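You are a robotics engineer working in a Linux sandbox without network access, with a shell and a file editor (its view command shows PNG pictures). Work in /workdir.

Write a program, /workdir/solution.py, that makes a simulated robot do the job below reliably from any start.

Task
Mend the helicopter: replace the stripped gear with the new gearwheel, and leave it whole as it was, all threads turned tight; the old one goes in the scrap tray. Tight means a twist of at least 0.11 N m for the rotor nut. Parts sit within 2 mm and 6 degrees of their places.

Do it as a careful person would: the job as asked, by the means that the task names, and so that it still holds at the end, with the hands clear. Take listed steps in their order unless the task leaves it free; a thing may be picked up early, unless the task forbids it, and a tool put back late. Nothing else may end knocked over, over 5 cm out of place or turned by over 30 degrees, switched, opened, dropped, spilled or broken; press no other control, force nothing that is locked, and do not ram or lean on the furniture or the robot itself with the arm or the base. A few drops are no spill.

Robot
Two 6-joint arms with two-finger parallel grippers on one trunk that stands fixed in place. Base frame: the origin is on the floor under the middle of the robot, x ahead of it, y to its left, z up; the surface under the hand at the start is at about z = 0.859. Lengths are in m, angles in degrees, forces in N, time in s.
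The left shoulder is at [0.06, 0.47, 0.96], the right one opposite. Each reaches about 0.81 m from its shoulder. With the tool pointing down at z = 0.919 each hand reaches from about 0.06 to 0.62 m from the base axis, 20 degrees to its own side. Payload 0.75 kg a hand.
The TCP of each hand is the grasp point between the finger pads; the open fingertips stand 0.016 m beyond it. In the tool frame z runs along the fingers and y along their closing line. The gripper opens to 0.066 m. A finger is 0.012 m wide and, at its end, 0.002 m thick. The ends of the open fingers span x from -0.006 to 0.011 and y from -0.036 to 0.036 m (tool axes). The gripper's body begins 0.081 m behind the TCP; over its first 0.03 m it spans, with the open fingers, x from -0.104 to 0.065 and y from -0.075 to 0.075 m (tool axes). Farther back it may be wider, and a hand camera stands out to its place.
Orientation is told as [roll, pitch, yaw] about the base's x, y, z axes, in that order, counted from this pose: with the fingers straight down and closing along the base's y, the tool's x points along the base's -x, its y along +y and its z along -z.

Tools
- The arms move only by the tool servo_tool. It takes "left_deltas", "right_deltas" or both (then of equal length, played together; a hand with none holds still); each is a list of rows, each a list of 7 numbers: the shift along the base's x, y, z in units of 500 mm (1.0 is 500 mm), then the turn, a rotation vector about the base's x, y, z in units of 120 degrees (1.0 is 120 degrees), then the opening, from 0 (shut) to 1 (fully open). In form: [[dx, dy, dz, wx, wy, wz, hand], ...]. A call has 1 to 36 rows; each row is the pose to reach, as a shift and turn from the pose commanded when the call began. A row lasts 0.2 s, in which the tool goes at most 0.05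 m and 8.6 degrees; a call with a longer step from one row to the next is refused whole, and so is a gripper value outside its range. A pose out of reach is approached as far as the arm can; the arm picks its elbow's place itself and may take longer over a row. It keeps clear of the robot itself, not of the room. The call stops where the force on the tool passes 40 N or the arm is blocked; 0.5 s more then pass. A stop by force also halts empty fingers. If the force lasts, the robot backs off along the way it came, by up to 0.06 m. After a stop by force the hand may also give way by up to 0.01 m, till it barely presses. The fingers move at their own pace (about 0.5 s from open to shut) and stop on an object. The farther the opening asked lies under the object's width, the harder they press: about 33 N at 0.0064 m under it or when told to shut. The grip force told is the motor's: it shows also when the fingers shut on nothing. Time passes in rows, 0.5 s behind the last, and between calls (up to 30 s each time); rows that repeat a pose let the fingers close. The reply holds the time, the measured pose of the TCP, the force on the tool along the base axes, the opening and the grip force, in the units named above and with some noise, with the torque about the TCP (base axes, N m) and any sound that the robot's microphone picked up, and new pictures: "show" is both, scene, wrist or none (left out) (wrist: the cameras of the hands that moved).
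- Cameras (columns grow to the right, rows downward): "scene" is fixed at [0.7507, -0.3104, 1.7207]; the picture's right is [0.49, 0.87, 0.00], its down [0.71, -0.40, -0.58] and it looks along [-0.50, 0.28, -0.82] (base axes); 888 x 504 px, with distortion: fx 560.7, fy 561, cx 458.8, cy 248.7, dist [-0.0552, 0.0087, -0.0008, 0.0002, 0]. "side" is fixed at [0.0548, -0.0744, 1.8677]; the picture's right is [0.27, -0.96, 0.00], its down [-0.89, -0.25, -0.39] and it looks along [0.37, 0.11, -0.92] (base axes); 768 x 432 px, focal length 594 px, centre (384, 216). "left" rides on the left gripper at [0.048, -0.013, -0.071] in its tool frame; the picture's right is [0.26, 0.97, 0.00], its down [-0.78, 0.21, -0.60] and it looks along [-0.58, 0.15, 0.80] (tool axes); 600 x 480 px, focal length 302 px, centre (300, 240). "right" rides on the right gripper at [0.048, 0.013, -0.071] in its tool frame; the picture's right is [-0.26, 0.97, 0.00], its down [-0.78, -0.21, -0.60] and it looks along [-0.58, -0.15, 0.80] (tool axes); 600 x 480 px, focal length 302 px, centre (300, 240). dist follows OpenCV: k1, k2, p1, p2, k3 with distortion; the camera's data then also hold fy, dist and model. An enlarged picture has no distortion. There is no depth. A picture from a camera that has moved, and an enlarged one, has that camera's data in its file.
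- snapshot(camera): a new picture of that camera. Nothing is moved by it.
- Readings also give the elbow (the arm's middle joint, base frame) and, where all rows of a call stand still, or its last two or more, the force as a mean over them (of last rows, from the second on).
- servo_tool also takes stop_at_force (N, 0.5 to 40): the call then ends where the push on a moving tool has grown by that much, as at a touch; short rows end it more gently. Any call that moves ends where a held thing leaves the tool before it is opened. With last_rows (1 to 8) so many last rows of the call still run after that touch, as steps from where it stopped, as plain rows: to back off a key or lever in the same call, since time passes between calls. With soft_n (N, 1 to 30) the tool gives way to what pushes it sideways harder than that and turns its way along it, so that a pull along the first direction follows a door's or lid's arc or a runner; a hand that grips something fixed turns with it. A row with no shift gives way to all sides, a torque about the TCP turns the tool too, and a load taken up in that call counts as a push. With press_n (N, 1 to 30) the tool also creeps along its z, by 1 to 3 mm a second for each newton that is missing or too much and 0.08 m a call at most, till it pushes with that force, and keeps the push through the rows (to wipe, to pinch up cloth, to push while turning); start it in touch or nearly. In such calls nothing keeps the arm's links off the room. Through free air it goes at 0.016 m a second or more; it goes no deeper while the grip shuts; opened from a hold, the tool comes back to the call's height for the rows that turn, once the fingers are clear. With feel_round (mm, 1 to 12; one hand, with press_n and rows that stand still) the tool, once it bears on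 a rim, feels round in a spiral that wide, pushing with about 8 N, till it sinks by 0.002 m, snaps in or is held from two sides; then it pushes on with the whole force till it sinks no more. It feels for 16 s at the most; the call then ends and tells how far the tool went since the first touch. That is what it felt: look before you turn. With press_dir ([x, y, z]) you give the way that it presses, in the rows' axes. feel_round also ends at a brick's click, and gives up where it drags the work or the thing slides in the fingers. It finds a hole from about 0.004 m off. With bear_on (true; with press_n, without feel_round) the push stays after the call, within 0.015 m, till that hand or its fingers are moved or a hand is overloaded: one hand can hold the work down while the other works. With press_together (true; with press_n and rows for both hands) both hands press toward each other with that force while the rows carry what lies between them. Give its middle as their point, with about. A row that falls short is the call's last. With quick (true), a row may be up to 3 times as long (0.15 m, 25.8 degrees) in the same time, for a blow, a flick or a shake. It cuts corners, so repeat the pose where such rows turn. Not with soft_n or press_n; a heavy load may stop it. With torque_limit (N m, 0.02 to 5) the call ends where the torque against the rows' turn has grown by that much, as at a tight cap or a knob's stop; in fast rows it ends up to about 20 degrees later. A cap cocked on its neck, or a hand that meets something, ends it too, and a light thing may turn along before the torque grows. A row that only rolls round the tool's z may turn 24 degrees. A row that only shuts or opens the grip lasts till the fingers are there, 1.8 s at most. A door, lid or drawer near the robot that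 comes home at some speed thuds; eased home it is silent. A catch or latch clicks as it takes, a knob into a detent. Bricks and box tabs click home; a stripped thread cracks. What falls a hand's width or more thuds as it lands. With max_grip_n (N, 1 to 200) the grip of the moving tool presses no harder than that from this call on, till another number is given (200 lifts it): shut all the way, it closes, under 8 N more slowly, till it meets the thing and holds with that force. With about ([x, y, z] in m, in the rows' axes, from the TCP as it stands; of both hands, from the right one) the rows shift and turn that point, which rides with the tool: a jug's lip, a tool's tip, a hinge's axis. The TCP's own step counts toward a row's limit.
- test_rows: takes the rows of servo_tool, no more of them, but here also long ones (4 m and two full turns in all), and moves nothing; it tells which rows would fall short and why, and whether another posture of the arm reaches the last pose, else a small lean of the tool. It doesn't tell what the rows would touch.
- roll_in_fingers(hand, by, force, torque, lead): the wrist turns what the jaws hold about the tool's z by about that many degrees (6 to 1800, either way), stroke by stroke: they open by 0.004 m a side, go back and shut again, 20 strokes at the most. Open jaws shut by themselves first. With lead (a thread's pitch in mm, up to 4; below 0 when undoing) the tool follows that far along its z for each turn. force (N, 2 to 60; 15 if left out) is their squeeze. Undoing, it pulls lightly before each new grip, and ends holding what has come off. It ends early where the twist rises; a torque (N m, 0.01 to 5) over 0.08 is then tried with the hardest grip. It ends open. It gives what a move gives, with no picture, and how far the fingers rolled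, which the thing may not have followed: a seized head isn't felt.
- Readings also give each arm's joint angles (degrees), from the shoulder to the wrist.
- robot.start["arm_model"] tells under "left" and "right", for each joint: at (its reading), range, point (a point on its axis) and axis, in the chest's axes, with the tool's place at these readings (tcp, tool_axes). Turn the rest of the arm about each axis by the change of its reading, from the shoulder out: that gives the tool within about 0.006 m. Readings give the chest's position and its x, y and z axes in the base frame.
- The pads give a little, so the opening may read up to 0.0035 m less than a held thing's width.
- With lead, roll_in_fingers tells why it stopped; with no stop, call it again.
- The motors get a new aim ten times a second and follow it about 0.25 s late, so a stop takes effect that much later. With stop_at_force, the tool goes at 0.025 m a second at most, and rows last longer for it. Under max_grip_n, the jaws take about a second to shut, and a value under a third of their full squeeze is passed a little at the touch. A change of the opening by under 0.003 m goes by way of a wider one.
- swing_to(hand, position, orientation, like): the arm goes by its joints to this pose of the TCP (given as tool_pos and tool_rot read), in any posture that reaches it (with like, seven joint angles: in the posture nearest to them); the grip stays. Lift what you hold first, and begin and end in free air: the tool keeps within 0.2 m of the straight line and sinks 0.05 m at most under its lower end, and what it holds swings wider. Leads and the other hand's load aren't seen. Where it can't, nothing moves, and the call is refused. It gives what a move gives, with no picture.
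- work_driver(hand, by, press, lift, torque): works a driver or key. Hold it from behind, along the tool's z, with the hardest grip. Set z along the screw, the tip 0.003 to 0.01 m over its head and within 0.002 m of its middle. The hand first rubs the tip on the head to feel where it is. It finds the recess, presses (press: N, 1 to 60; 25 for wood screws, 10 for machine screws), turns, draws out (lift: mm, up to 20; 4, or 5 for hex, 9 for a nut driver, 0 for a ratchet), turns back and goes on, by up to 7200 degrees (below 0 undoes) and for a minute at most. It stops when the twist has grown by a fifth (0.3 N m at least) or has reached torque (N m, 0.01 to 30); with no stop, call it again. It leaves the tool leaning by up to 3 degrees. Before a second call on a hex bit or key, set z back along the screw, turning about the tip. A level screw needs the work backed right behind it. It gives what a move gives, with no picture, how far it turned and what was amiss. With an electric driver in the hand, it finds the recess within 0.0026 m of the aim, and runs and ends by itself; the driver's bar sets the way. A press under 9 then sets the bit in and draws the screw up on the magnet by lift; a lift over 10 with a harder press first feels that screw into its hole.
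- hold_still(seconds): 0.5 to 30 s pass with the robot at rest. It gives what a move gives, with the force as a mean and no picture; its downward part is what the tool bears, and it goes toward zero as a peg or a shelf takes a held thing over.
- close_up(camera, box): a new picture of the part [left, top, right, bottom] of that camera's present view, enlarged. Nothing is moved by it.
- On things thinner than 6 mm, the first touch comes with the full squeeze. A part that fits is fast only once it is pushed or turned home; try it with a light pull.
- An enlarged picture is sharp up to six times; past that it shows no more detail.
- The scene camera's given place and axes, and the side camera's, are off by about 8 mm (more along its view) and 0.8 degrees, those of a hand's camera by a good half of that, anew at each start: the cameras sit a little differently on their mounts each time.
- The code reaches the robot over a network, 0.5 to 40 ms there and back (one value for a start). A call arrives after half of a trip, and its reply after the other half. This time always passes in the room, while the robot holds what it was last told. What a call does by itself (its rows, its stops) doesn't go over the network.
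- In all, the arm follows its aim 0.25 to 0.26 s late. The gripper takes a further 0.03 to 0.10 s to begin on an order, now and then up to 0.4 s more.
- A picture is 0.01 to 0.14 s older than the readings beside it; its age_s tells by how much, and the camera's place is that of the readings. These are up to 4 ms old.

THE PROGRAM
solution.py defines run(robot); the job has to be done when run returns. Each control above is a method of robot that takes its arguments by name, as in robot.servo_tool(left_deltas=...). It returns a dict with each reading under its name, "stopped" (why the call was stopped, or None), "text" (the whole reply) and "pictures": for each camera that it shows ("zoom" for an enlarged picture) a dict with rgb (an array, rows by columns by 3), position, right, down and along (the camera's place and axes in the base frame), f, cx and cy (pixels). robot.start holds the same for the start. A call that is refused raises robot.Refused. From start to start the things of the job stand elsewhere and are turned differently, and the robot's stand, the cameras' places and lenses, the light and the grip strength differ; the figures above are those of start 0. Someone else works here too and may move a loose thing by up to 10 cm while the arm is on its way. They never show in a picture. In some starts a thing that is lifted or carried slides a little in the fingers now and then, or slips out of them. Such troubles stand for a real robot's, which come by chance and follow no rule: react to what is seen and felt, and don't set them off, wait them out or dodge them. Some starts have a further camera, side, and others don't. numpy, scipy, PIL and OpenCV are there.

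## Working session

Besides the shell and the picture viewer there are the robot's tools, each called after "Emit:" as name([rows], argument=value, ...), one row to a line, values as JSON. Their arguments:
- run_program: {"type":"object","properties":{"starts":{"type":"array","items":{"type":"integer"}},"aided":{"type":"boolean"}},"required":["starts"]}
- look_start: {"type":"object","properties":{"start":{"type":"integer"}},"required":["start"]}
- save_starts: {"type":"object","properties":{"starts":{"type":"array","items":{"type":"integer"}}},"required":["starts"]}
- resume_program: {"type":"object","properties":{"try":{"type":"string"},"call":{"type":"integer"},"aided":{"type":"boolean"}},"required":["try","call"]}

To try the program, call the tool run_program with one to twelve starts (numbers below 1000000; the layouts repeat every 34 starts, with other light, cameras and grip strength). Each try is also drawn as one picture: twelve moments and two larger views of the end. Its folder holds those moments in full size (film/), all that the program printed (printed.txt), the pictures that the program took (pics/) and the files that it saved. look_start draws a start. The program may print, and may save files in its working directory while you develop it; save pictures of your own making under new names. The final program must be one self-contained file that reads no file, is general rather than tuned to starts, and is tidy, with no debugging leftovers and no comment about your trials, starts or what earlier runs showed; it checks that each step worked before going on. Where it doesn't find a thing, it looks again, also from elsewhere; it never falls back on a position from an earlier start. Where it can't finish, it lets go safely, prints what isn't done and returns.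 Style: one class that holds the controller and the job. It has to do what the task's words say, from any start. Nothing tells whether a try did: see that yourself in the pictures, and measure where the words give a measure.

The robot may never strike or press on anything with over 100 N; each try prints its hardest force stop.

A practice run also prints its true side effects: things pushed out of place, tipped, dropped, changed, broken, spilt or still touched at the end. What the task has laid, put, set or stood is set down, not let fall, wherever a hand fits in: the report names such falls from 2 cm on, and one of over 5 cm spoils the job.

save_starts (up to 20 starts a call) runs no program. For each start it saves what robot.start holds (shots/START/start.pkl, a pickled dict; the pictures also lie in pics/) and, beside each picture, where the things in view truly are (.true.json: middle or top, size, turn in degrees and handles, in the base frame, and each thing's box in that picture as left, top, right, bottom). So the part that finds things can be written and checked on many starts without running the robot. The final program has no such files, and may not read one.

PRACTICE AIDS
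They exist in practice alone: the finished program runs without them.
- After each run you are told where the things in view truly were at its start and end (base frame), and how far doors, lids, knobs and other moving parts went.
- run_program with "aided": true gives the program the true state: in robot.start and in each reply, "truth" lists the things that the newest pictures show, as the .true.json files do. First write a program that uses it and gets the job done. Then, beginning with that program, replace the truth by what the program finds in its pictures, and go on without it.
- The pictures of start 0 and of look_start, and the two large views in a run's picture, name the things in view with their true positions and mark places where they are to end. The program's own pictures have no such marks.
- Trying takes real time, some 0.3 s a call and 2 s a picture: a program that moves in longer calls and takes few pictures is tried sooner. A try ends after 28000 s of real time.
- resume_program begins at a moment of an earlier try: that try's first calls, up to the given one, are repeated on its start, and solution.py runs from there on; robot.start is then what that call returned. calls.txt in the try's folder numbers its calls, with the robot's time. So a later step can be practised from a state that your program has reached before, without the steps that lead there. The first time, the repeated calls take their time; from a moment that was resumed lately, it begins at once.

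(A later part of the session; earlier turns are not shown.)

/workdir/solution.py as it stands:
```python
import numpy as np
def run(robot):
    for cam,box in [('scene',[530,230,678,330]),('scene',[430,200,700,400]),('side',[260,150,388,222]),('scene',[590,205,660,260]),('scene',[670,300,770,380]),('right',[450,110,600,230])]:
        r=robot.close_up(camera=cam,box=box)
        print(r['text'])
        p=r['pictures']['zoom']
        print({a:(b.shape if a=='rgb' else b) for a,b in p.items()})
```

```bash
cd /workdir; ls -R runs/003_start0; cat runs/003_start0/calls.txt; cat > my/mont.py <<'E'
import cv2, numpy as np, sys
out=sys.argv[1]; n=int(sys.argv[2]); fs=sys.argv[3:]
ims=[cv2.imread(f) for f in fs]
h=max(i.shape[0] for i in ims); w=max(i.shape[1] for i in ims)
ims=[cv2.copyMakeBorder(i,0,h-i.shape[0],0,w-i.shape[1],cv2.BORDER_CONSTANT) for i in ims]
for i,f in zip(ims,fs): cv2.putText(i,f.split('/')[-1],(5,15),0,0.5,(0,255,255),1)
while len(ims)%n: ims.append(np.zeros_like(ims[0]))
m=np.vstack([np.hstack(ims[i:i+n]) for i in range(0,len(ims),n)])
if m.shape[1]>1900: s=1900/m.shape[1]; m=cv2.resize(m,None,fx=s,fy=s,interpolation=cv2.INTER_AREA)
cv2.imwrite(out,m)
E
python3 my/mont.py my/m.png 2 runs/003_start0/pics/*zoom*.png
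```

```text
runs/003_start0:
calls.txt
film
film.png
pics
printed.txt
solution.py

runs/003_start0/film:
00_0s.png
01_0s.png
02_0s.png
03_0s.png
04_0s.png
05_0s.png
06_0s.png
07_0s.png
08_0s.png
09_0s.png
10_0s.png
11_0s.png

runs/003_start0/pics:
000_left.json
000_left.png
000_right.json
000_right.png
000_scene.json
000_scene.png
000_side.json
000_side.png
001_zoom.json
001_zoom.png
002_zoom.json
002_zoom.png
003_zoom.json
003_zoom.png
004_zoom.json
004_zoom.png
005_zoom.json
005_zoom.png
006_zoom.json
006_zoom.png
1 0.1 s close_up
2 0.1 s close_up
3 0.2 s close_up
4 0.2 s close_up
5 0.2 s close_up
6 0.3 s close_up
```

View /workdir/my/m.png

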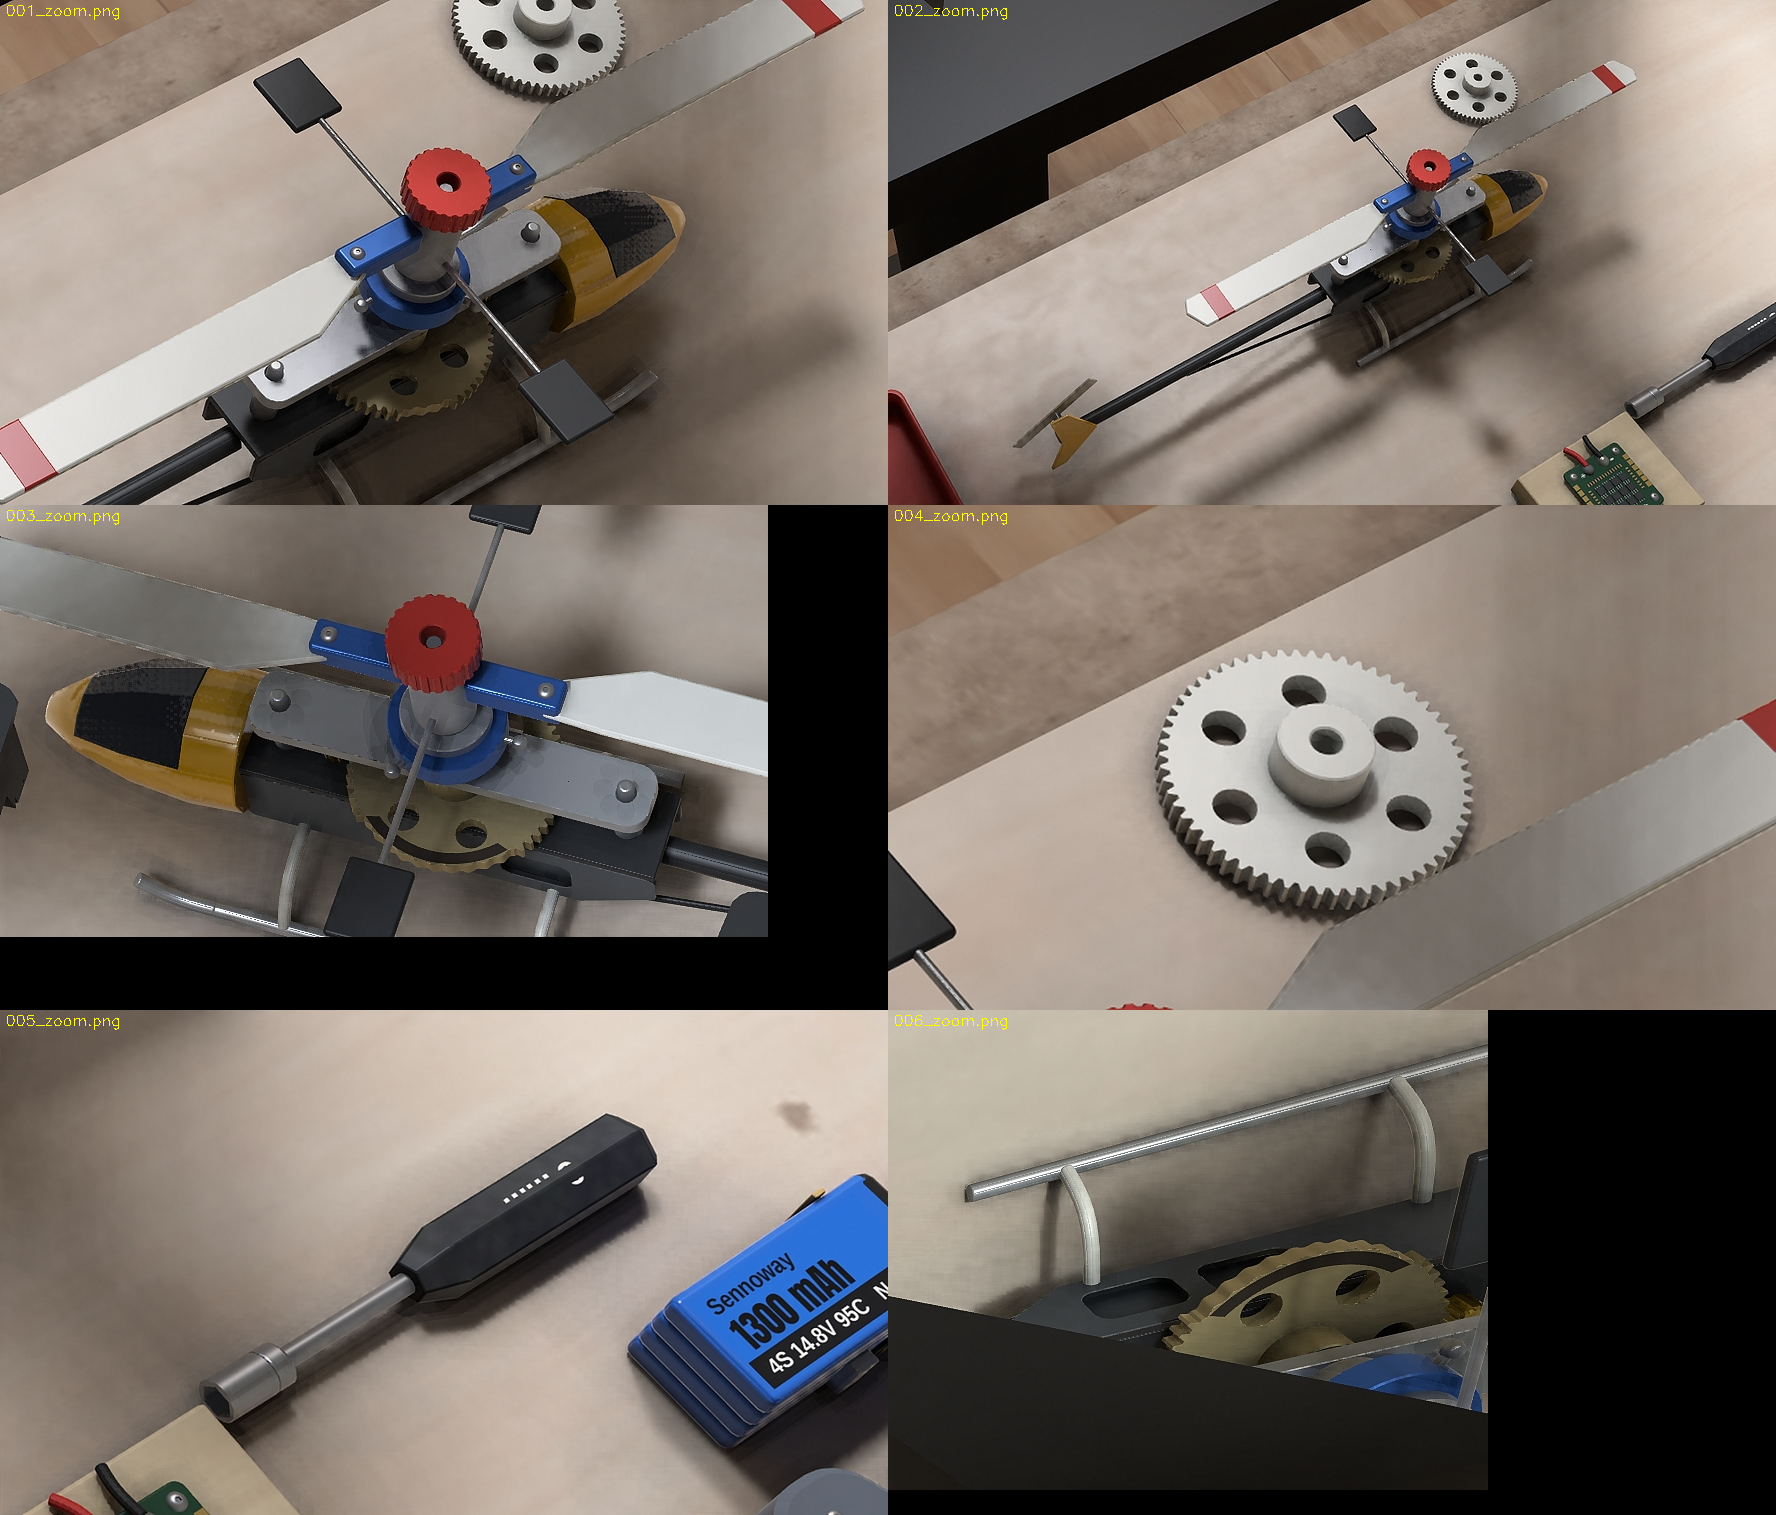

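```bash
cd /workdir; cat > my/base.py <<'E'
import numpy as np, cv2, pickle, time, os
from scipy.spatial.transform import Rotation as Rot
np.set_printoptions(precision=4,suppress=True,linewidth=200)
R0=np.diag([-1.,1,-1])
def rpy(r,p,y): return Rot.from_euler('xyz',[r,p,y],degrees=True).as_matrix()@R0
def to_rpy(R): return Rot.from_matrix(R@R0).as_euler('xyz',degrees=True)
class B:
    def __init__(s,robot):
        s.robot=robot; s.r=robot.start; s.log=[]; s.n=0
        s.open={h:1.0 for h in('left','right')}
    def call(s,name,**k):
        r=getattr(s.robot,name)(**k); s.n+=1
        if 'left_tool_pos' in r: s.r=r
        s.log.append((s.n,name,k,{a:b for a,b in r.items() if a!='pictures'}))
        return r
    def pose(s,h): return np.array(s.r[h+'_tool_pos']), rpy(*s.r[h+'_tool_rot'])
    def rel(s,h,d,w=(0,0,0),op=None,step=0.03,hold=0,**k):
        d=np.array(d,float); w=np.array(w,float)
        if op is not None: s.open[h]=op
        n=int(max(1,np.ceil(np.linalg.norm(d)/step),np.ceil(np.linalg.norm(w)/7)))
        rows=[[*(d*(i+1)/n/0.5),*(w*(i+1)/n/120),s.open[h]] for i in range(n)]
        rows+=[rows[-1]]*hold
        rows=[[float(x) for x in r] for r in rows]
        return s.call('servo_tool',**{h+'_deltas':rows},**k)
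    def go(s,h,p,R,it=1,**k):
        for i in range(it):
            p0,Rr=s.pose(h)
            r=s.rel(h,np.array(p)-p0,Rot.from_matrix(R@Rr.T).as_rotvec(degrees=True),**k)
        return r
    def show(s,h,tag=''):
        r=s.r
        print(s.n,tag,r['clock'],r[h+'_tool_pos'],r[h+'_tool_rot'],'F',r[h+'_wrist_force'],'T',r[h+'_wrist_torque'],'w',r[h+'_width'],r[h+'_grip_force'],r[h+'_joint angles'],r['stopped'])
    def save(s): pickle.dump(s.log,open('log.pkl','wb'))
E
cat my/base.py > solution.py; cat >> solution.py <<'E'
def run(robot):
    print(os.getcwd(), os.listdir('.'), os.path.exists('/workdir/my/base.py'))
    b=B(robot); L='left'
    print(robot.start['truth'][:2])
    r=b.go(L,[0.33,0.22,1.08],rpy(0,0,0),show='wrist'); b.show(L); print(r['text'])
    for i in range(4):
        b.go(L,[0.33,0.22,1.08],rpy(0,0,0)); b.show(L)
    for ax in range(3):
        for sg in (1,-1,-1,1):
            for i in range(4):
                d=np.zeros(3); d[ax]=sg*0.001
                b.rel(L,d); b.show(L,f'ax{ax} {sg}')
    for i in range(4):
        b.go(L,[0.448,0.12,1.045],rpy(0,0,0)); b.show(L)
    b.call('snapshot',camera='left')
    b.call('close_up',camera='scene',box=[500,130,720,330])
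    for ax in range(3):
        for sg in (1,-1,-1,1):
            for i in range(4):
                d=np.zeros(3); d[ax]=sg*0.001
                b.rel(L,d); b.show(L,f'ax{ax} {sg}')
    b.rel(L,[0,0,0],op=0,hold=3,show='wrist'); b.show(L)
    b.rel(L,[0,0,0],op=0.4,hold=3,show='wrist'); b.show(L)
    print(b.call('test_rows',left_deltas=[[0,0,0.02,0,0,0,1],[0,0,0.04,0,0,0,1],[0,0,0.06,0,0,0,1],[0,0,0.1,0,0,0,1]])['text'])
    b.save()
E
```

```text
(no output)
```

Emit:
run_program(starts=[0], aided=true)

```text
start 0: the program ran to its end; ended at 81 s after 110 calls; force stops 0; side effects: none; picture: runs/004_start0/film.png
truly, at the start (base frame, m): gearwheel middle [0.348, 0.279, 0.876], turned -93.0 degrees; bearing bridge middle [0.448, 0.12, 0.945], turned -90.0 degrees; swashplate middle [0.448, 0.12, 0.961], turned -90.0 degrees; rotor head middle [0.448, 0.12, 0.985], turned -90.0 degrees; rotor nut middle [0.448, 0.12, 1.006], turned -90.0 degrees; stripped gear middle [0.448, 0.12, 0.928], turned -90.0 degrees; scrap tray top [0.413, -0.265, 0.872], turned -90.0 degrees; model helicopter middle [0.448, 0.042, 0.938], turned -90.0 degrees; scrap tray middle [0.413, -0.265, 0.881], turned -90.0 degrees; nut driver middle [0.605, 0.27, 0.877], turned 180.0 degrees; brass wool ball middle [0.62, -0.04, 0.888], turned -90.0 degrees
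truly, at the end (base frame, m): gearwheel middle [0.348, 0.279, 0.876], turned -93.0 degrees; bearing bridge middle [0.448, 0.12, 0.945], turned -90.0 degrees; swashplate middle [0.448, 0.12, 0.961], turned -90.0 degrees; rotor head middle [0.448, 0.12, 0.985], turned -90.0 degrees; rotor nut middle [0.448, 0.12, 1.006], turned -90.0 degrees; stripped gear middle [0.448, 0.12, 0.928], turned -90.0 degrees; scrap tray top [0.413, -0.265, 0.872], turned -90.0 degrees; model helicopter middle [0.448, 0.042, 0.938], turned -90.0 degrees; speed controller board middle [0.64, 0.14, 0.882], turned -90.0 degrees; brass wool ball middle [0.62, -0.04, 0.888], turned -90.0 degrees; nut driver middle [0.605, 0.27, 0.877], turned 180.0 degrees; solder reel middle [0.7, 0.045, 0.88], turned -90.0 degrees; soldering iron stand middle [0.685, -0.04, 0.889], turned -90.0 degrees; flight battery middle [0.665, 0.341, 0.883], turned 91.0 degrees; soldering iron middle [0.699, -0.04, 0.907], turned -90.0 degrees; scrap tray middle [0.413, -0.265, 0.881], turned -90.0 degrees
 0.0661 0.1 [41.7, 40.5, 0.0, 30.7, 0.0, 109.3, 41.3] None
96 ax2 -1 69.9 [0.451, 0.1213, 1.0455] [0.2, 0.1, -0.3] F [8.2, -7.8, 5.1] T [0.03, 0.07, 0.02] w 0.0661 0.0 [41.7, 40.6, 0.0, 30.7, 0.0, 109.0, 41.3] None
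97 ax2 -1 70.6 [0.4512, 0.1213, 1.0447] [0.2, 0.1, -0.3] F [9.0, -7.3, 4.4] T [0.07, 0.06, -0.01] w 0.0661 0.0 [41.7, 40.6, 0.0, 30.9, 0.0, 108.8, 41.3] None
98 ax2 -1 71.4 [0.4515, 0.121, 1.0392] [0.5, 0.5, -0.3] F [12.0, -11.3, 5.1] T [0.1, 0.08, 0.01] w 0.0661 0.0 [41.7, 40.6, 0.0, 31.9, 0.0, 108.2, 41.3] None
99 ax2 -1 72.1 [0.4511, 0.1211, 1.0366] [0.6, 0.6, -0.3] F [13.7, -12.2, 5.1] T [0.05, 0.06, 0.02] w 0.0661 0.0 [41.7, 40.5, 0.0, 32.7, 0.0, 107.8, 41.3] None
100 ax2 -1 72.8 [0.451, 0.1214, 1.0359] [0.6, 0.6, -0.3] F [14.5, -11.9, 5.2] T [0.09, 0.03, 0.04] w 0.0661 0.0 [41.7, 40.3, 0.0, 33.3, 0.0, 107.4, 41.3] None
101 ax2 -1 73.5 [0.451, 0.1214, 1.0359] [0.6, 0.6, -0.3] F [7.9, -7.9, 2.0] T [0.07, 0.04, 0.05] w 0.0661 0.0 [41.7, 40.2, 0.0, 33.3, 0.0, 107.4, 41.3] None
102 ax2 -1 74.2 [0.4516, 0.121, 1.034] [0.6, 0.6, -0.3] F [12.3, -10.8, 5.4] T [0.04, 0.06, 0.05] w 0.0661 0.1 [41.7, 40.2, 0.0, 33.6, 0.0, 107.0, 41.3] None
103 ax2 -1 75.0 [0.4515, 0.1211, 1.033] [0.6, 0.6, -0.3] F [13.8, -11.2, 5.2] T [0.04, 0.06, 0.03] w 0.0661 0.0 [41.7, 40.1, 0.0, 34.1, 0.0, 106.7, 41.3] None
104 ax2 1 75.7 [0.4515, 0.1211, 1.0331] [0.6, 0.6, -0.3] F [12.9, -11.5, 5.2] T [0.11, 0.07, -0.04] w 0.0661 0.1 [41.7, 40.1, 0.0, 34.1, 0.0, 106.7, 41.3] None
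105 ax2 1 76.4 [0.4511, 0.1214, 1.0332] [0.7, 0.7, -0.3] F [5.7, -4.8, 0.8] T [-0.05, -0.07, 0.03] w 0.0661 0.0 [41.7, 40.1, 0.0, 34.2, 0.0, 106.8, 41.3] None
106 ax2 1 77.1 [0.4506, 0.1218, 1.0343] [0.7, 0.8, -0.3] F [-1.4, 1.9, -3.8] T [0.01, -0.09, 0.01] w 0.0661 0.1 [41.7, 40.0, 0.0, 34.0, 0.0, 107.1, 41.3] None
107 ax2 1 77.8 [0.4504, 0.1219, 1.0346] [0.8, 0.8, -0.3] F [1.5, -1.2, -2.6] T [-0.04, -0.11, -0.03] w 0.0661 0.1 [41.7, 40.0, 0.0, 34.0, 0.0, 107.1, 41.3] None
108  79.6 [0.4503, 0.122, 1.0351] [0.7, 0.7, -0.3] F [2.6, -1.4, -1.1] T [-0.03, -0.06, 0.0] w 0.0002 26.1 [41.7, 40.0, 0.0, 33.9, 0.0, 107.2, 41.3] None
109  81.1 [0.4503, 0.122, 1.0356] [0.7, 0.7, -0.3] F [2.3, -1.7, -1.1] T [-0.1, -0.05, -0.03] w 0.0261 0.1 [41.7, 39.9, 0.0, 33.9, 0.0, 107.2, 41.3] None
left hand would fall short: row 3, 4 (row 3: the arm is stretched; short by 0.009 m and 0.0 degrees; no clear posture reaches the last pose from here; it does with the tool turned by [-30.0, 0.0, -1.0] degrees about the base axes)
```

```bash
cd /workdir; ls runs/004_start0 runs/004_start0/pics; cut -c1-210 runs/004_start0/printed.txt | head -125; python3 my/mont.py my/m.png 3 runs/004_start0/pics/0[0-9][1-9]*.png runs/004_start0/pics/1*.png
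```

```text
runs/004_start0:
calls.txt
film
film.png
log.pkl
pics
printed.txt
solution.py

runs/004_start0/pics:
000_left.json
000_left.png
000_right.json
000_right.png
000_scene.json
000_scene.png
000_side.json
000_side.png
001_left.json
001_left.png
066_left.json
066_left.png
067_zoom.json
067_zoom.png
123_left.json
123_left.png
124_left.json
124_left.png
/workdir/runs/004_start0 ['.link', 'solution.py', 'printed.txt', 'pics'] True
[{'name': 'gearwheel', 'centre': [0.348, 0.279, 0.876], 'size': [0.064, 0.064, 0.017], 'yaw': -93.0, 'tilt': 0, 'foot_top_z': [0.868, 0.885]}, {'name': 'bearing bridge', 'centre': [0.448, 0.12, 0.945], 'size': 
1  1.2 [0.3278, 0.2205, 1.086] [-0.4, -0.1, 0.1] F [-0.5, -0.2, 3.3] T [0.04, 0.04, 0.07] w 0.0661 0.0 [42.9, 1.3, 0.0, 83.6, 0.2, 94.8, 43.0] None
clock: 1.2
left_tool_pos: [0.3278, 0.2205, 1.086]
left_tool_rot: [-0.4, -0.1, 0.1]
left_wrist_force: [-0.5, -0.2, 3.3]
left_wrist_torque: [0.04, 0.04, 0.07]
left_width: 0.0661
left_grip_force: 0.0
left_joint angles: [42.9, 1.3, 0.0, 83.6, 0.2, 94.8, 43.0]
left_elbow: [0.1089, 0.4245, 1.2595]
right_tool_pos: [0.2787, -0.0786, 1.1396]
right_tool_rot: [-0.8, 0.5, 0.3]
right_wrist_force: [3.6, 7.3, 6.1]
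right_wrist_torque: [-0.11, 0.02, -0.03]
right_width: 0.0661
right_grip_force: 0.0
right_joint angles: [60.8, 25.8, 0.0, 37.4, 0.1, 117.8, 60.5]
right_elbow: [0.1497, -0.3091, 1.2049]
left joints allow a turn about the tool's z of: [210.0, -130.0]
chest position: [0.0001, 0.0, 0.9599]
chest axes: [[1.0, 0.0, 0.0], [0.0, 1.0, 0.0], [0.0, 0.0, 1.0]]
2  2.0 [0.329, 0.2195, 1.0793] [-0.4, -0.3, 0.0] F [-1.0, -1.3, 2.9] T [0.0, 0.09, 0.06] w 0.0661 0.1 [42.9, 1.4, 0.0, 84.7, 0.2, 93.5, 42.8] None
3  2.7 [0.3301, 0.2212, 1.0752] [0.7, 0.4, 0.0] F [-5.1, 3.3, -2.7] T [-0.11, -0.03, 0.06] w 0.0661 0.0 [42.8, 2.0, 0.0, 84.7, -0.2, 94.0, 42.7] None
4  3.4 [0.3304, 0.2205, 1.0778] [0.5, 0.2, 0.0] F [-5.7, 2.9, -4.1] T [-0.03, -0.12, 0.06] w 0.0661 0.1 [42.8, 2.1, 0.0, 84.2, -0.2, 94.4, 42.7] None
5  4.2 [0.3295, 0.2192, 1.0787] [0.0, 0.5, 0.0] F [-2.1, 1.6, -2.3] T [0.13, 0.02, 0.11] w 0.0661 0.0 [42.8, 2.1, 0.0, 84.0, 0.4, 94.4, 42.7] None
6 ax0 1 4.9 [0.3297, 0.2192, 1.0792] [0.0, 0.4, 0.0] F [-4.8, 2.5, -3.5] T [0.04, -0.05, 0.09] w 0.0661 0.1 [42.7, 2.1, 0.0, 83.9, 0.4, 94.4, 42.7] None
7 ax0 1 5.6 [0.3314, 0.2202, 1.08] [-0.2, 0.3, 0.1] F [-5.9, 4.0, -3.6] T [0.02, -0.02, 0.1] w 0.0661 0.1 [42.4, 2.1, 0.0, 83.7, 0.4, 94.4, 42.5] None
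8 ax0 1 6.3 [0.3315, 0.2202, 1.0801] [-0.2, 0.3, 0.1] F [-5.0, 3.7, -2.8] T [0.07, -0.02, 0.11] w 0.0661 0.0 [42.4, 2.1, 0.0, 83.7, 0.4, 94.4, 42.5] None
9 ax0 1 7.0 [0.3334, 0.2194, 1.08] [-0.2, 0.3, 0.1] F [-5.5, 5.0, -3.6] T [0.01, -0.11, 0.09] w 0.0661 0.0 [42.3, 2.4, 0.0, 83.3, 0.4, 94.4, 42.4] None
10 ax0 -1 7.8 [0.3335, 0.2193, 1.0801] [-0.2, 0.3, 0.1] F [-3.3, 2.2, -1.5] T [0.07, -0.02, 0.06] w 0.0661 0.1 [42.3, 2.4, 0.0, 83.3, 0.4, 94.4, 42.4] None
11 ax0 -1 8.5 [0.3335, 0.2193, 1.0801] [-0.2, 0.3, 0.1] F [-0.7, 0.9, 0.0] T [0.09, -0.01, 0.03] w 0.0661 0.0 [42.3, 2.4, 0.0, 83.2, 0.4, 94.4, 42.4] None
12 ax0 -1 9.2 [0.3335, 0.2193, 1.0801] [-0.2, 0.3, 0.1] F [-1.4, 0.3, -1.1] T [0.1, 0.02, 0.05] w 0.0661 0.1 [42.3, 2.4, 0.0, 83.2, 0.4, 94.4, 42.4] None
13 ax0 -1 9.9 [0.3335, 0.2193, 1.0801] [-0.2, 0.3, 0.1] F [-0.5, 0.4, -0.2] T [0.01, -0.13, 0.03] w 0.0661 0.0 [42.3, 2.4, 0.0, 83.2, 0.4, 94.4, 42.4] None
14 ax0 -1 10.6 [0.3335, 0.2193, 1.0801] [-0.2, 0.3, 0.1] F [2.8, -1.4, 0.4] T [-0.01, -0.07, -0.01] w 0.0661 0.0 [42.3, 2.4, 0.0, 83.2, 0.4, 94.4, 42.4] None
15 ax0 -1 11.4 [0.3333, 0.219, 1.0792] [-0.2, 0.3, 0.0] F [5.8, -3.9, 3.2] T [0.08, 0.03, -0.06] w 0.0661 0.1 [42.4, 2.4, 0.0, 83.4, 0.4, 94.3, 42.4] None
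16 ax0 -1 12.1 [0.3323, 0.2191, 1.0778] [0.0, 0.5, 0.0] F [6.5, -4.8, 3.3] T [0.11, 0.01, -0.09] w 0.0661 0.1 [42.5, 2.4, 0.0, 83.7, 0.4, 94.3, 42.4] None
17 ax0 -1 12.8 [0.3316, 0.219, 1.0781] [-0.1, 0.5, 0.0] F [7.5, -5.0, 2.4] T [0.06, -0.04, -0.09] w 0.0661 0.1 [42.6, 2.3, 0.0, 83.7, 0.4, 94.3, 42.5] None
18 ax0 1 13.5 [0.3315, 0.2191, 1.0781] [-0.1, 0.5, 0.0] F [4.8, -4.2, 1.7] T [-0.01, -0.08, -0.06] w 0.0661 0.1 [42.6, 2.3, 0.0, 83.8, 0.4, 94.3, 42.5] None
19 ax0 1 14.2 [0.3314, 0.2191, 1.0781] [-0.1, 0.5, 0.0] F [4.2, -3.2, 1.6] T [0.09, 0.03, -0.02] w 0.0661 0.1 [42.6, 2.3, 0.0, 83.8, 0.4, 94.3, 42.5] None
20 ax0 1 15.0 [0.3314, 0.2191, 1.0781] [-0.1, 0.5, 0.0] F [3.1, -0.6, 0.0] T [0.08, 0.0, 0.0] w 0.0661 0.0 [42.6, 2.3, 0.0, 83.8, 0.4, 94.3, 42.5] None
21 ax0 1 15.7 [0.3314, 0.2191, 1.0781] [-0.1, 0.5, 0.0] F [-0.9, 1.2, -1.7] T [0.04, -0.03, 0.04] w 0.0661 0.1 [42.6, 2.3, 0.0, 83.8, 0.4, 94.3, 42.5] None
22 ax1 1 16.4 [0.3314, 0.2191, 1.0782] [-0.1, 0.5, 0.0] F [-1.0, 0.0, -1.2] T [0.07, -0.01, 0.07] w 0.0661 0.1 [42.6, 2.3, 0.0, 83.8, 0.4, 94.3, 42.5] None
23 ax1 1 17.1 [0.332, 0.2195, 1.0784] [-0.1, 0.4, 0.1] F [-0.1, -1.1, -0.7] T [0.04, -0.01, 0.11] w 0.0661 0.1 [42.4, 2.3, 0.0, 83.8, 0.4, 94.3, 42.5] None
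24 ax1 1 17.9 [0.3323, 0.2198, 1.0784] [-0.1, 0.4, 0.1] F [4.0, -4.4, 3.4] T [0.05, 0.05, 0.09] w 0.0661 0.0 [42.4, 2.3, 0.0, 83.8, 0.4, 94.3, 42.5] None
25 ax1 1 18.6 [0.3329, 0.2207, 1.0783] [-0.1, 0.5, 0.1] F [4.6, -5.0, 2.7] T [0.11, -0.02, 0.09] w 0.0661 0.1 [42.2, 2.3, 0.0, 83.8, 0.4, 94.3, 42.3] None
26 ax1 -1 19.3 [0.3329, 0.2208, 1.0783] [-0.1, 0.5, 0.1] F [3.8, -4.3, 2.0] T [0.09, 0.01, 0.08] w 0.0661 0.1 [42.2, 2.3, 0.0, 83.8, 0.4, 94.3, 42.3] None
27 ax1 -1 20.0 [0.3329, 0.2208, 1.0783] [-0.1, 0.5, 0.1] F [4.1, -4.0, 2.3] T [0.06, 0.0, 0.03] w 0.0661 0.0 [42.2, 2.2, 0.0, 83.8, 0.4, 94.3, 42.3] None
28 ax1 -1 20.7 [0.3328, 0.2208, 1.0783] [-0.1, 0.5, 0.1] F [0.8, -0.2, -0.2] T [0.05, -0.06, -0.01] w 0.0661 0.2 [42.2, 2.2, 0.0, 83.8, 0.4, 94.3, 42.3] None
29 ax1 -1 21.4 [0.3328, 0.2208, 1.0783] [-0.1, 0.4, 0.1] F [0.8, 0.1, -0.9] T [0.03, -0.01, -0.08] w 0.0661 0.1 [42.2, 2.2, 0.0, 83.8, 0.4, 94.3, 42.3] None
30 ax1 -1 22.2 [0.3328, 0.2207, 1.0784] [-0.1, 0.4, 0.1] F [-2.3, 2.9, -2.6] T [-0.02, -0.07, -0.04] w 0.0661 0.0 [42.2, 2.2, 0.0, 83.8, 0.4, 94.3, 42.3] None
31 ax1 -1 22.9 [0.3323, 0.2201, 1.0786] [-0.1, 0.4, 0.0] F [-2.7, 3.5, -3.8] T [-0.05, -0.11, -0.11] w 0.0661 0.1 [42.3, 2.2, 0.0, 83.8, 0.4, 94.3, 42.3] None
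32 ax1 -1 23.6 [0.332, 0.2194, 1.0795] [-0.2, 0.4, 0.0] F [-4.3, 4.5, -4.1] T [-0.08, -0.1, -0.08] w 0.0661 0.1 [42.4, 2.2, 0.0, 83.6, 0.4, 94.3, 42.4] None
33 ax1 -1 24.3 [0.3316, 0.2181, 1.0803] [-0.3, 0.3, 0.0] F [-3.5, 5.7, -5.1] T [-0.04, -0.09, -0.08] w 0.0661 0.0 [42.6, 2.2, 0.0, 83.4, 0.4, 94.4, 42.6] None
34 ax1 1 25.1 [0.3316, 0.2181, 1.0805] [-0.3, 0.3, 0.0] F [-4.7, 6.0, -4.0] T [-0.03, -0.07, -0.11] w 0.0661 0.0 [42.6, 2.2, 0.0, 83.4, 0.4, 94.4, 42.6] None
35 ax1 1 25.8 [0.3316, 0.218, 1.0806] [-0.3, 0.3, 0.0] F [-3.7, 4.0, -2.3] T [0.03, -0.06, -0.02] w 0.0661 0.1 [42.6, 2.3, 0.0, 83.4, 0.4, 94.4, 42.6] None
36 ax1 1 26.5 [0.3316, 0.218, 1.0806] [-0.3, 0.3, 0.0] F [-1.3, 0.1, 0.2] T [-0.01, -0.02, 0.02] w 0.0661 0.2 [42.6, 2.3, 0.0, 83.4, 0.4, 94.4, 42.6] None
37 ax1 1 27.2 [0.3316, 0.2181, 1.0807] [-0.3, 0.3, 0.0] F [2.6, -2.6, 2.8] T [0.07, 0.04, 0.02] w 0.0661 0.0 [42.6, 2.3, 0.0, 83.4, 0.4, 94.5, 42.6] None
38 ax2 1 27.9 [0.3316, 0.2181, 1.0807] [-0.3, 0.3, 0.0] F [1.5, -1.3, 0.4] T [-0.04, -0.06, 0.03] w 0.0661 0.1 [42.6, 2.3, 0.0, 83.4, 0.4, 94.5, 42.6] None
39 ax2 1 28.6 [0.3309, 0.2189, 1.0807] [-0.1, 0.5, 0.0] F [-3.6, 2.7, -2.1] T [-0.06, -0.11, 0.02] w 0.0661 0.1 [42.6, 2.2, 0.0, 83.4, 0.4, 94.7, 42.6] None
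40 ax2 1 29.4 [0.3309, 0.2189, 1.0818] [-0.1, 0.4, 0.0] F [-4.4, 3.7, -3.9] T [-0.06, -0.07, 0.03] w 0.0661 0.1 [42.6, 2.3, 0.0, 83.1, 0.4, 94.9, 42.6] None
41 ax2 1 30.1 [0.331, 0.2189, 1.0834] [-0.2, 0.4, 0.0] F [-5.3, 4.4, -4.2] T [-0.06, -0.09, 0.02] w 0.0661 0.1 [42.6, 2.3, 0.0, 82.8, 0.4, 95.1, 42.6] None
42 ax2 -1 30.8 [0.331, 0.2188, 1.0835] [-0.2, 0.4, 0.0] F [-1.6, 0.6, 0.0] T [0.06, 0.03, 0.02] w 0.0661 0.1 [42.6, 2.3, 0.0, 82.8, 0.4, 95.1, 42.6] None
43 ax2 -1 31.5 [0.3314, 0.2185, 1.0836] [-0.3, 0.3, 0.0] F [0.8, -1.3, 0.7] T [0.09, 0.07, 0.08] w 0.0661 0.0 [42.6, 2.3, 0.0, 82.8, 0.4, 95.0, 42.6] None
44 ax2 -1 32.2 [0.3321, 0.2179, 1.0833] [-0.4, 0.1, 0.0] F [4.1, -2.2, 3.1] T [0.07, 0.06, 0.06] w 0.0661 0.1 [42.6, 2.3, 0.0, 82.9, 0.4, 94.7, 42.6] None
45 ax2 -1 33.0 [0.3323, 0.2178, 1.0823] [-0.5, 0.1, 0.0] F [1.9, -3.7, 3.7] T [0.12, 0.06, 0.05] w 0.0661 0.0 [42.6, 2.3, 0.0, 83.0, 0.4, 94.5, 42.6] None
46 ax2 -1 33.7 [0.3324, 0.2177, 1.081] [-0.5, 0.1, 0.0] F [2.9, -2.7, 3.3] T [0.05, 0.03, 0.09] w 0.0661 0.0 [42.6, 2.3, 0.0, 83.3, 0.4, 94.2, 42.6] None
47 ax2 -1 34.4 [0.3325, 0.2173, 1.08] [-0.5, 0.0, 0.0] F [2.7, -2.4, 2.9] T [0.1, 0.07, 0.06] w 0.0661 0.1 [42.6, 2.3, 0.0, 83.5, 0.4, 94.0, 42.6] None
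48 ax2 -1 35.1 [0.3324, 0.2178, 1.0777] [-0.4, 0.1, 0.0] F [2.8, -4.0, 3.3] T [0.08, 0.05, 0.05] w 0.0661 0.1 [42.6, 2.3, 0.0, 83.9, 0.4, 93.7, 42.6] None
49 ax2 -1 35.9 [0.3327, 0.2175, 1.0772] [-0.5, 0.1, 0.0] F [2.5, -3.6, 2.4] T [0.07, 0.01, 0.04] w 0.0661 0.0 [42.6, 2.3, 0.0, 84.0, 0.4, 93.5, 42.6] None
50 ax2 1 36.6 [0.3325, 0.2175, 1.0771] [-0.4, 0.1, 0.0] F [1.6, -2.1, 0.9] T [-0.04, -0.09, 0.05] w 0.0661 0.1 [42.6, 2.2, 0.0, 84.0, 0.4, 93.5, 42.6] None
51 ax2 1 37.3 [0.332, 0.218, 1.077] [-0.3, 0.3, 0.0] F [-0.9, 0.3, -1.4] T [-0.03, -0.08, 0.05] w 0.0661 0.0 [42.6, 2.2, 0.0, 84.1, 0.4, 93.7, 42.6] None
52 ax2 1 38.0 [0.3316, 0.2186, 1.0771] [-0.2, 0.4, 0.0] F [-0.5, 0.1, -2.1] T [0.0, -0.05, 0.05] w 0.0661 0.0 [42.6, 2.2, 0.0, 84.0, 0.4, 93.9, 42.6] None
53 ax2 1 38.7 [0.3311, 0.2191, 1.0774] [0.0, 0.5, 0.0] F [-2.8, 2.4, -4.6] T [-0.05, -0.08, -0.02] w 0.0661 0.1 [42.6, 2.2, 0.0, 84.0, 0.4, 94.2, 42.6] None
54  40.5 [0.4453, 0.1197, 1.0452] [-0.1, -0.1, 0.1] F [-9.7, 8.6, -4.7] T [-0.03, 0.07, 0.11] w 0.0661 0.1 [42.3, 38.4, 0.0, 34.7, 0.0, 106.8, 42.3] None
55  41.3 [0.4481, 0.1185, 1.0454] [-0.1, -0.1, 0.1] F [-12.7, 8.5, -6.6] T [-0.13, -0.01, 0.09] w 0.0661 0.0 [42.2, 39.7, 0.0, 32.4, 0.0, 107.8, 42.2] None
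56  42.0 [0.4497, 0.119, 1.0433] [-0.1, -0.1, 0.1] F [5.2, -5.7, 3.8] T [-0.01, 0.13, 0.09] w 0.0661 0.1 [42.0, 39.9, 0.0, 32.5, 0.0, 107.5, 42.1] None
57  42.9 [0.4483, 0.1213, 1.0433] [0.5, 0.4, -0.3] F [-3.7, 2.9, -2.5] T [0.03, 0.07, 0.09] w 0.0661 0.1 [42.0, 39.8, 0.0, 32.5, -0.1, 108.2, 41.6] None
60 ax0 1 43.7 [0.4496, 0.1204, 1.0423] [0.2, 0.1, -0.3] F [8.2, -8.3, 5.1] T [0.1, 0.04, 0.11] w 0.0661 0.1 [41.9, 39.9, 0.0, 32.6, -0.1, 107.7, 41.6] None
61 ax0 1 44.4 [0.4497, 0.1216, 1.0458] [0.1, 0.0, -0.3] F [-10.4, 8.9, -5.0] T [-0.04, -0.1, 0.07] w 0.0661 0.1 [41.8, 39.8, 0.0, 32.2, -0.1, 108.1, 41.5] None
62 ax0 1 45.1 [0.4501, 0.1211, 1.0473] [0.0, -0.1, -0.3] F [-11.1, 9.2, -5.4] T [-0.03, -0.07, 0.1] w 0.0661 0.2 [41.8, 40.1, 0.0, 31.3, -0.1, 108.5, 41.4] None
63 ax0 1 45.9 [0.4511, 0.1215, 1.0466] [0.0, -0.1, -0.3] F [-11.5, 9.5, -5.4] T [-0.04, -0.07, 0.12] w 0.0661 0.0 [41.7, 40.3, 0.0, 30.9, -0.1, 108.7, 41.4] None
64 ax0 -1 46.6 [0.4519, 0.1208, 1.0468] [-0.1, -0.3, -0.3] F [4.0, -2.8, 3.0] T [0.09, 0.03, 0.1] w 0.0661 0.0 [41.7, 40.4, 0.0, 30.8, -0.1, 108.5, 41.4] None
65 ax0 -1 47.3 [0.4521, 0.1209, 1.0436] [0.1, -0.1, -0.3] F [6.1, -6.4, 4.6] T [0.1, 0.05, 0.05] w 0.0661 0.0 [41.7, 40.5, 0.0, 31.3, -0.1, 108.2, 41.4] None
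66 ax0 -1 48.0 [0.4518, 0.121, 1.038] [0.5, 0.4, -0.3] F [11.4, -9.9, 5.1] T [0.12, 0.04, 0.06] w 0.0661 0.0 [41.7, 40.5, 0.0, 32.3, -0.1, 107.8, 41.4] None
67 ax0 -1 48.7 [0.4517, 0.1211, 1.0379] [0.5, 0.4, -0.3] F [11.5, -10.0, 4.5] T [0.11, 0.03, 0.03] w 0.0661 0.1 [41.7, 40.5, 0.0, 32.3, -0.1, 107.8, 41.4] None
68 ax0 -1 49.5 [0.4511, 0.1218, 1.0361] [0.6, 0.6, -0.3] F [12.6, -12.0, 5.6] T [0.07, 0.06, -0.01] w 0.0661 0.0 [41.7, 40.2, 0.0, 33.3, -0.1, 107.4, 41.4] None
69 ax0 -1 50.2 [0.4506, 0.1222, 1.0359] [0.6, 0.6, -0.3] F [13.9, -12.2, 5.4] T [0.07, 0.02, -0.01] w 0.0661 0.0 [41.7, 39.9, 0.0, 33.9, -0.1, 107.1, 41.4] None
70 ax0 -1 50.9 [0.4502, 0.1225, 1.0359] [0.6, 0.6, -0.3] F [14.1, -12.1, 4.6] T [0.09, 0.05, -0.03] w 0.0661 0.1 [41.7, 39.6, 0.0, 34.5, -0.1, 106.8, 41.4] None
71 ax0 -1 51.7 [0.4489, 0.1231, 1.0362] [0.6, 0.6, -0.3] F [12.1, -10.9, 4.9] T [0.04, 0.02, -0.07] w 0.0661 0.0 [41.7, 39.0, 0.0, 35.5, -0.1, 106.4, 41.4] None
72 ax0 1 52.5 [0.4482, 0.1237, 1.0377] [0.6, 0.6, -0.3] F [-3.8, 2.4, -4.6] T [-0.04, -0.09, -0.02] w 0.0661 0.0 [41.8, 38.9, 0.0, 35.3, -0.1, 106.7, 41.4] None
73 ax0 1 53.2 [0.4487, 0.1234, 1.0435] [0.2, 0.1, -0.3] F [-8.0, 7.6, -5.4] T [-0.03, -0.08, -0.05] w 0.0661 0.0 [41.8, 38.8, 0.0, 34.3, -0.1, 107.2, 41.4] None
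74 ax0 1 53.9 [0.4486, 0.1233, 1.0445] [0.2, 0.1, -0.3] F [-9.1, 9.0, -5.8] T [-0.06, -0.11, 0.06] w 0.0661 0.0 [41.8, 38.8, 0.0, 34.1, -0.1, 107.3, 41.4] None
75 ax0 1 54.6 [0.4493, 0.1227, 1.0473] [0.0, -0.1, -0.3] F [-10.7, 10.2, -5.9] T [-0.06, -0.08, 0.04] w 0.0661 0.1 [41.8, 39.2, 0.0, 32.9, 0.0, 107.9, 41.4] None
76 ax1 1 55.3 [0.4497, 0.1224, 1.0468] [-0.1, -0.2, -0.3] F [2.4, -3.1, 3.6] T [0.1, 0.04, 0.11] w 0.0661 0.1 [41.8, 39.3, 0.0, 32.8, 0.0, 107.7, 41.4] None
77 ax1 1 56.0 [0.45, 0.1223, 1.0451] [0.0, -0.1, -0.3] F [4.9, -4.6, 4.1] T [0.09, 0.06, 0.11] w 0.0661 0.0 [41.7, 39.3, 0.0, 33.1, 0.0, 107.5, 41.4] None
78 ax1 1 56.8 [0.4501, 0.1224, 1.0415] [0.3, 0.2, -0.3] F [8.3, -7.9, 3.7] T [0.06, 0.04, 0.11] w 0.0661 0.0 [41.7, 39.4, 0.0, 33.7, 0.0, 107.2, 41.4] None
79 ax1 1 57.6 [0.4499, 0.1228, 1.0366] [0.6, 0.6, -0.3] F [12.3, -12.3, 4.3] T [0.07, 0.05, 0.1] w 0.0661 0.0 [41.7, 39.4, 0.0, 34.7, 0.0, 106.8, 41.3] None
80 ax1 -1 58.3 [0.4495, 0.1234, 1.0367] [0.7, 0.7, -0.3] F [-1.2, 0.3, -3.6] T [-0.08, -0.1, 0.07] w 0.0661 0.0 [41.7, 39.4, 0.0, 34.7, 0.0, 106.9, 41.3] None
81 ax1 -1 59.0 [0.4498, 0.1232, 1.0403] [0.4, 0.4, -0.3] F [-7.4, 5.4, -5.2] T [-0.04, -0.09, 0.07] w 0.0661 0.1 [41.7, 39.3, 0.0, 34.1, 0.0, 107.2, 41.3] None
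82 ax1 -1 59.8 [0.4495, 0.1233, 1.0432] [0.2, 0.2, -0.3] F [-9.6, 8.4, -5.5] T [0.0, -0.08, 0.0] w 0.0661 0.0 [41.7, 39.3, 0.0, 33.6, 0.0, 107.5, 41.3] None
83 ax1 -1 60.6 [0.4496, 0.1232, 1.0442] [0.2, 0.1, -0.3] F [-10.6, 8.0, -5.5] T [-0.05, -0.08, 0.05] w 0.0661 0.2 [41.7, 39.3, 0.0, 33.4, 0.0, 107.6, 41.3] None
84 ax1 -1 61.3 [0.4495, 0.123, 1.0468] [0.0, -0.1, -0.3] F [-10.3, 10.4, -6.3] T [-0.02, -0.08, 0.0] w 0.0661 0.1 [41.7, 39.3, 0.0, 32.8, 0.0, 107.8, 41.3] None
85 ax1 -1 62.0 [0.4507, 0.1221, 1.0461] [0.0, -0.1, -0.3] F [-11.2, 11.0, -5.8] T [-0.08, -0.04, -0.05] w 0.0661 0.1 [41.7, 39.9, 0.0, 31.9, 0.0, 108.2, 41.3] None
86 ax1 -1 62.7 [0.4512, 0.1218, 1.0469] [0.0, -0.1, -0.3] F [-10.4, 10.2, -6.0] T [-0.08, -0.07, -0.02] w 0.0661 0.1 [41.7, 40.2, 0.0, 31.1, 0.0, 108.6, 41.3] None
87 ax1 -1 63.4 [0.4514, 0.1213, 1.0462] [0.0, -0.1, -0.3] F [-11.9, 10.6, -6.4] T [-0.07, -0.07, -0.08] w 0.0661 0.1 [41.7, 40.5, 0.0, 30.6, 0.0, 108.8, 41.3] None
88 ax1 1 64.2 [0.4514, 0.1212, 1.0463] [0.0, -0.1, -0.3] F [-2.7, 3.2, -1.1] T [0.07, -0.02, -0.03] w 0.0661 0.1 [41.7, 40.6, 0.0, 30.6, 0.0, 108.9, 41.3] None
89 ax1 1 64.9 [0.4519, 0.1207, 1.0426] [0.2, 0.1, -0.3] F [8.4, -7.0, 4.3] T [0.06, 0.06, 0.02] w 0.0661 0.0 [41.7, 40.7, 0.0, 31.2, 0.0, 108.4, 41.3] None
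90 ax1 1 65.6 [0.4519, 0.1208, 1.0372] [0.5, 0.5, -0.3] F [12.3, -9.5, 4.7] T [0.07, 0.05, 0.01] w 0.0661 0.0 [41.7, 40.7, 0.0, 32.1, 0.0, 107.9, 41.3] None
91 ax1 1 66.3 [0.4518, 0.1209, 1.0369] [0.5, 0.5, -0.3] F [10.0, -8.5, 4.0] T [-0.02, -0.02, 0.03] w 0.0661 0.1 [41.7, 40.7, 0.0, 32.2, 0.0, 107.8, 41.3] None
92 ax2 1 67.0 [0.4514, 0.1212, 1.037] [0.6, 0.6, -0.3] F [5.0, -5.5, 0.6] T [-0.03, -0.08, 0.03] w 0.0661 0.0 [41.7, 40.7, 0.0, 32.2, 0.0, 108.0, 41.3] None
93 ax2 1 67.8 [0.4509, 0.1217, 1.0371] [0.8, 0.8, -0.3] F [1.5, -1.5, -1.9] T [-0.06, -0.05, 0.01] w 0.0661 0.1 [41.7, 40.7, 0.0, 32.3, 0.0, 108.2, 41.3] None
94 ax2 1 68.5 [0.4505, 0.122, 1.0405] [0.6, 0.6, -0.3] F [-4.7, 3.8, -4.3] T [-0.05, -0.08, 0.02] w 0.0661 0.0 [41.7, 40.6, 0.0, 31.7, 0.0, 108.7, 41.3] None
95 ax2 1 69.2 [0.45, 0.1223, 1.0461] [0.3, 0.3, -0.3] F [-7.1, 6.5, -4.9] T [-0.03, -0.03, -0.02] w 0.0661 0.1 [41.7, 40.5, 0.0, 30.7, 0.0, 109.3, 41.3] None
96 ax2 -1 69.9 [0.451, 0.1213, 1.0455] [0.2, 0.1, -0.3] F [8.2, -7.8, 5.1] T [0.03, 0.07, 0.02] w 0.0661 0.0 [41.7, 40.6, 0.0, 30.7, 0.0, 109.0, 41.3] None
97 ax2 -1 70.6 [0.4512, 0.1213, 1.0447] [0.2, 0.1, -0.3] F [9.0, -7.3, 4.4] T [0.07, 0.06, -0.01] w 0.0661 0.0 [41.7, 40.6, 0.0, 30.9, 0.0, 108.8, 41.3] None
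98 ax2 -1 71.4 [0.4515, 0.121, 1.0392] [0.5, 0.5, -0.3] F [12.0, -11.3, 5.1] T [0.1, 0.08, 0.01] w 0.0661 0.0 [41.7, 40.6, 0.0, 31.9, 0.0, 108.2, 41.3] None
99 ax2 -1 72.1 [0.4511, 0.1211, 1.0366] [0.6, 0.6, -0.3] F [13.7, -12.2, 5.1] T [0.05, 0.06, 0.02] w 0.0661 0.0 [41.7, 40.5, 0.0, 32.7, 0.0, 107.8, 41.3] None
100 ax2 -1 72.8 [0.451, 0.1214, 1.0359] [0.6, 0.6, -0.3] F [14.5, -11.9, 5.2] T [0.09, 0.03, 0.04] w 0.0661 0.0 [41.7, 40.3, 0.0, 33.3, 0.0, 107.4, 41.3] None
101 ax2 -1 73.5 [0.451, 0.1214, 1.0359] [0.6, 0.6, -0.3] F [7.9, -7.9, 2.0] T [0.07, 0.04, 0.05] w 0.0661 0.0 [41.7, 40.2, 0.0, 33.3, 0.0, 107.4, 41.3] None
102 ax2 -1 74.2 [0.4516, 0.121, 1.034] [0.6, 0.6, -0.3] F [12.3, -10.8, 5.4] T [0.04, 0.06, 0.05] w 0.0661 0.1 [41.7, 40.2, 0.0, 33.6, 0.0, 107.0, 41.3] None
103 ax2 -1 75.0 [0.4515, 0.1211, 1.033] [0.6, 0.6, -0.3] F [13.8, -11.2, 5.2] T [0.04, 0.06, 0.03] w 0.0661 0.0 [41.7, 40.1, 0.0, 34.1, 0.0, 106.7, 41.3] None
104 ax2 1 75.7 [0.4515, 0.1211, 1.0331] [0.6, 0.6, -0.3] F [12.9, -11.5, 5.2] T [0.11, 0.07, -0.04] w 0.0661 0.1 [41.7, 40.1, 0.0, 34.1, 0.0, 106.7, 41.3] None
105 ax2 1 76.4 [0.4511, 0.1214, 1.0332] [0.7, 0.7, -0.3] F [5.7, -4.8, 0.8] T [-0.05, -0.07, 0.03] w 0.0661 0.0 [41.7, 40.1, 0.0, 34.2, 0.0, 106.8, 41.3] None
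```

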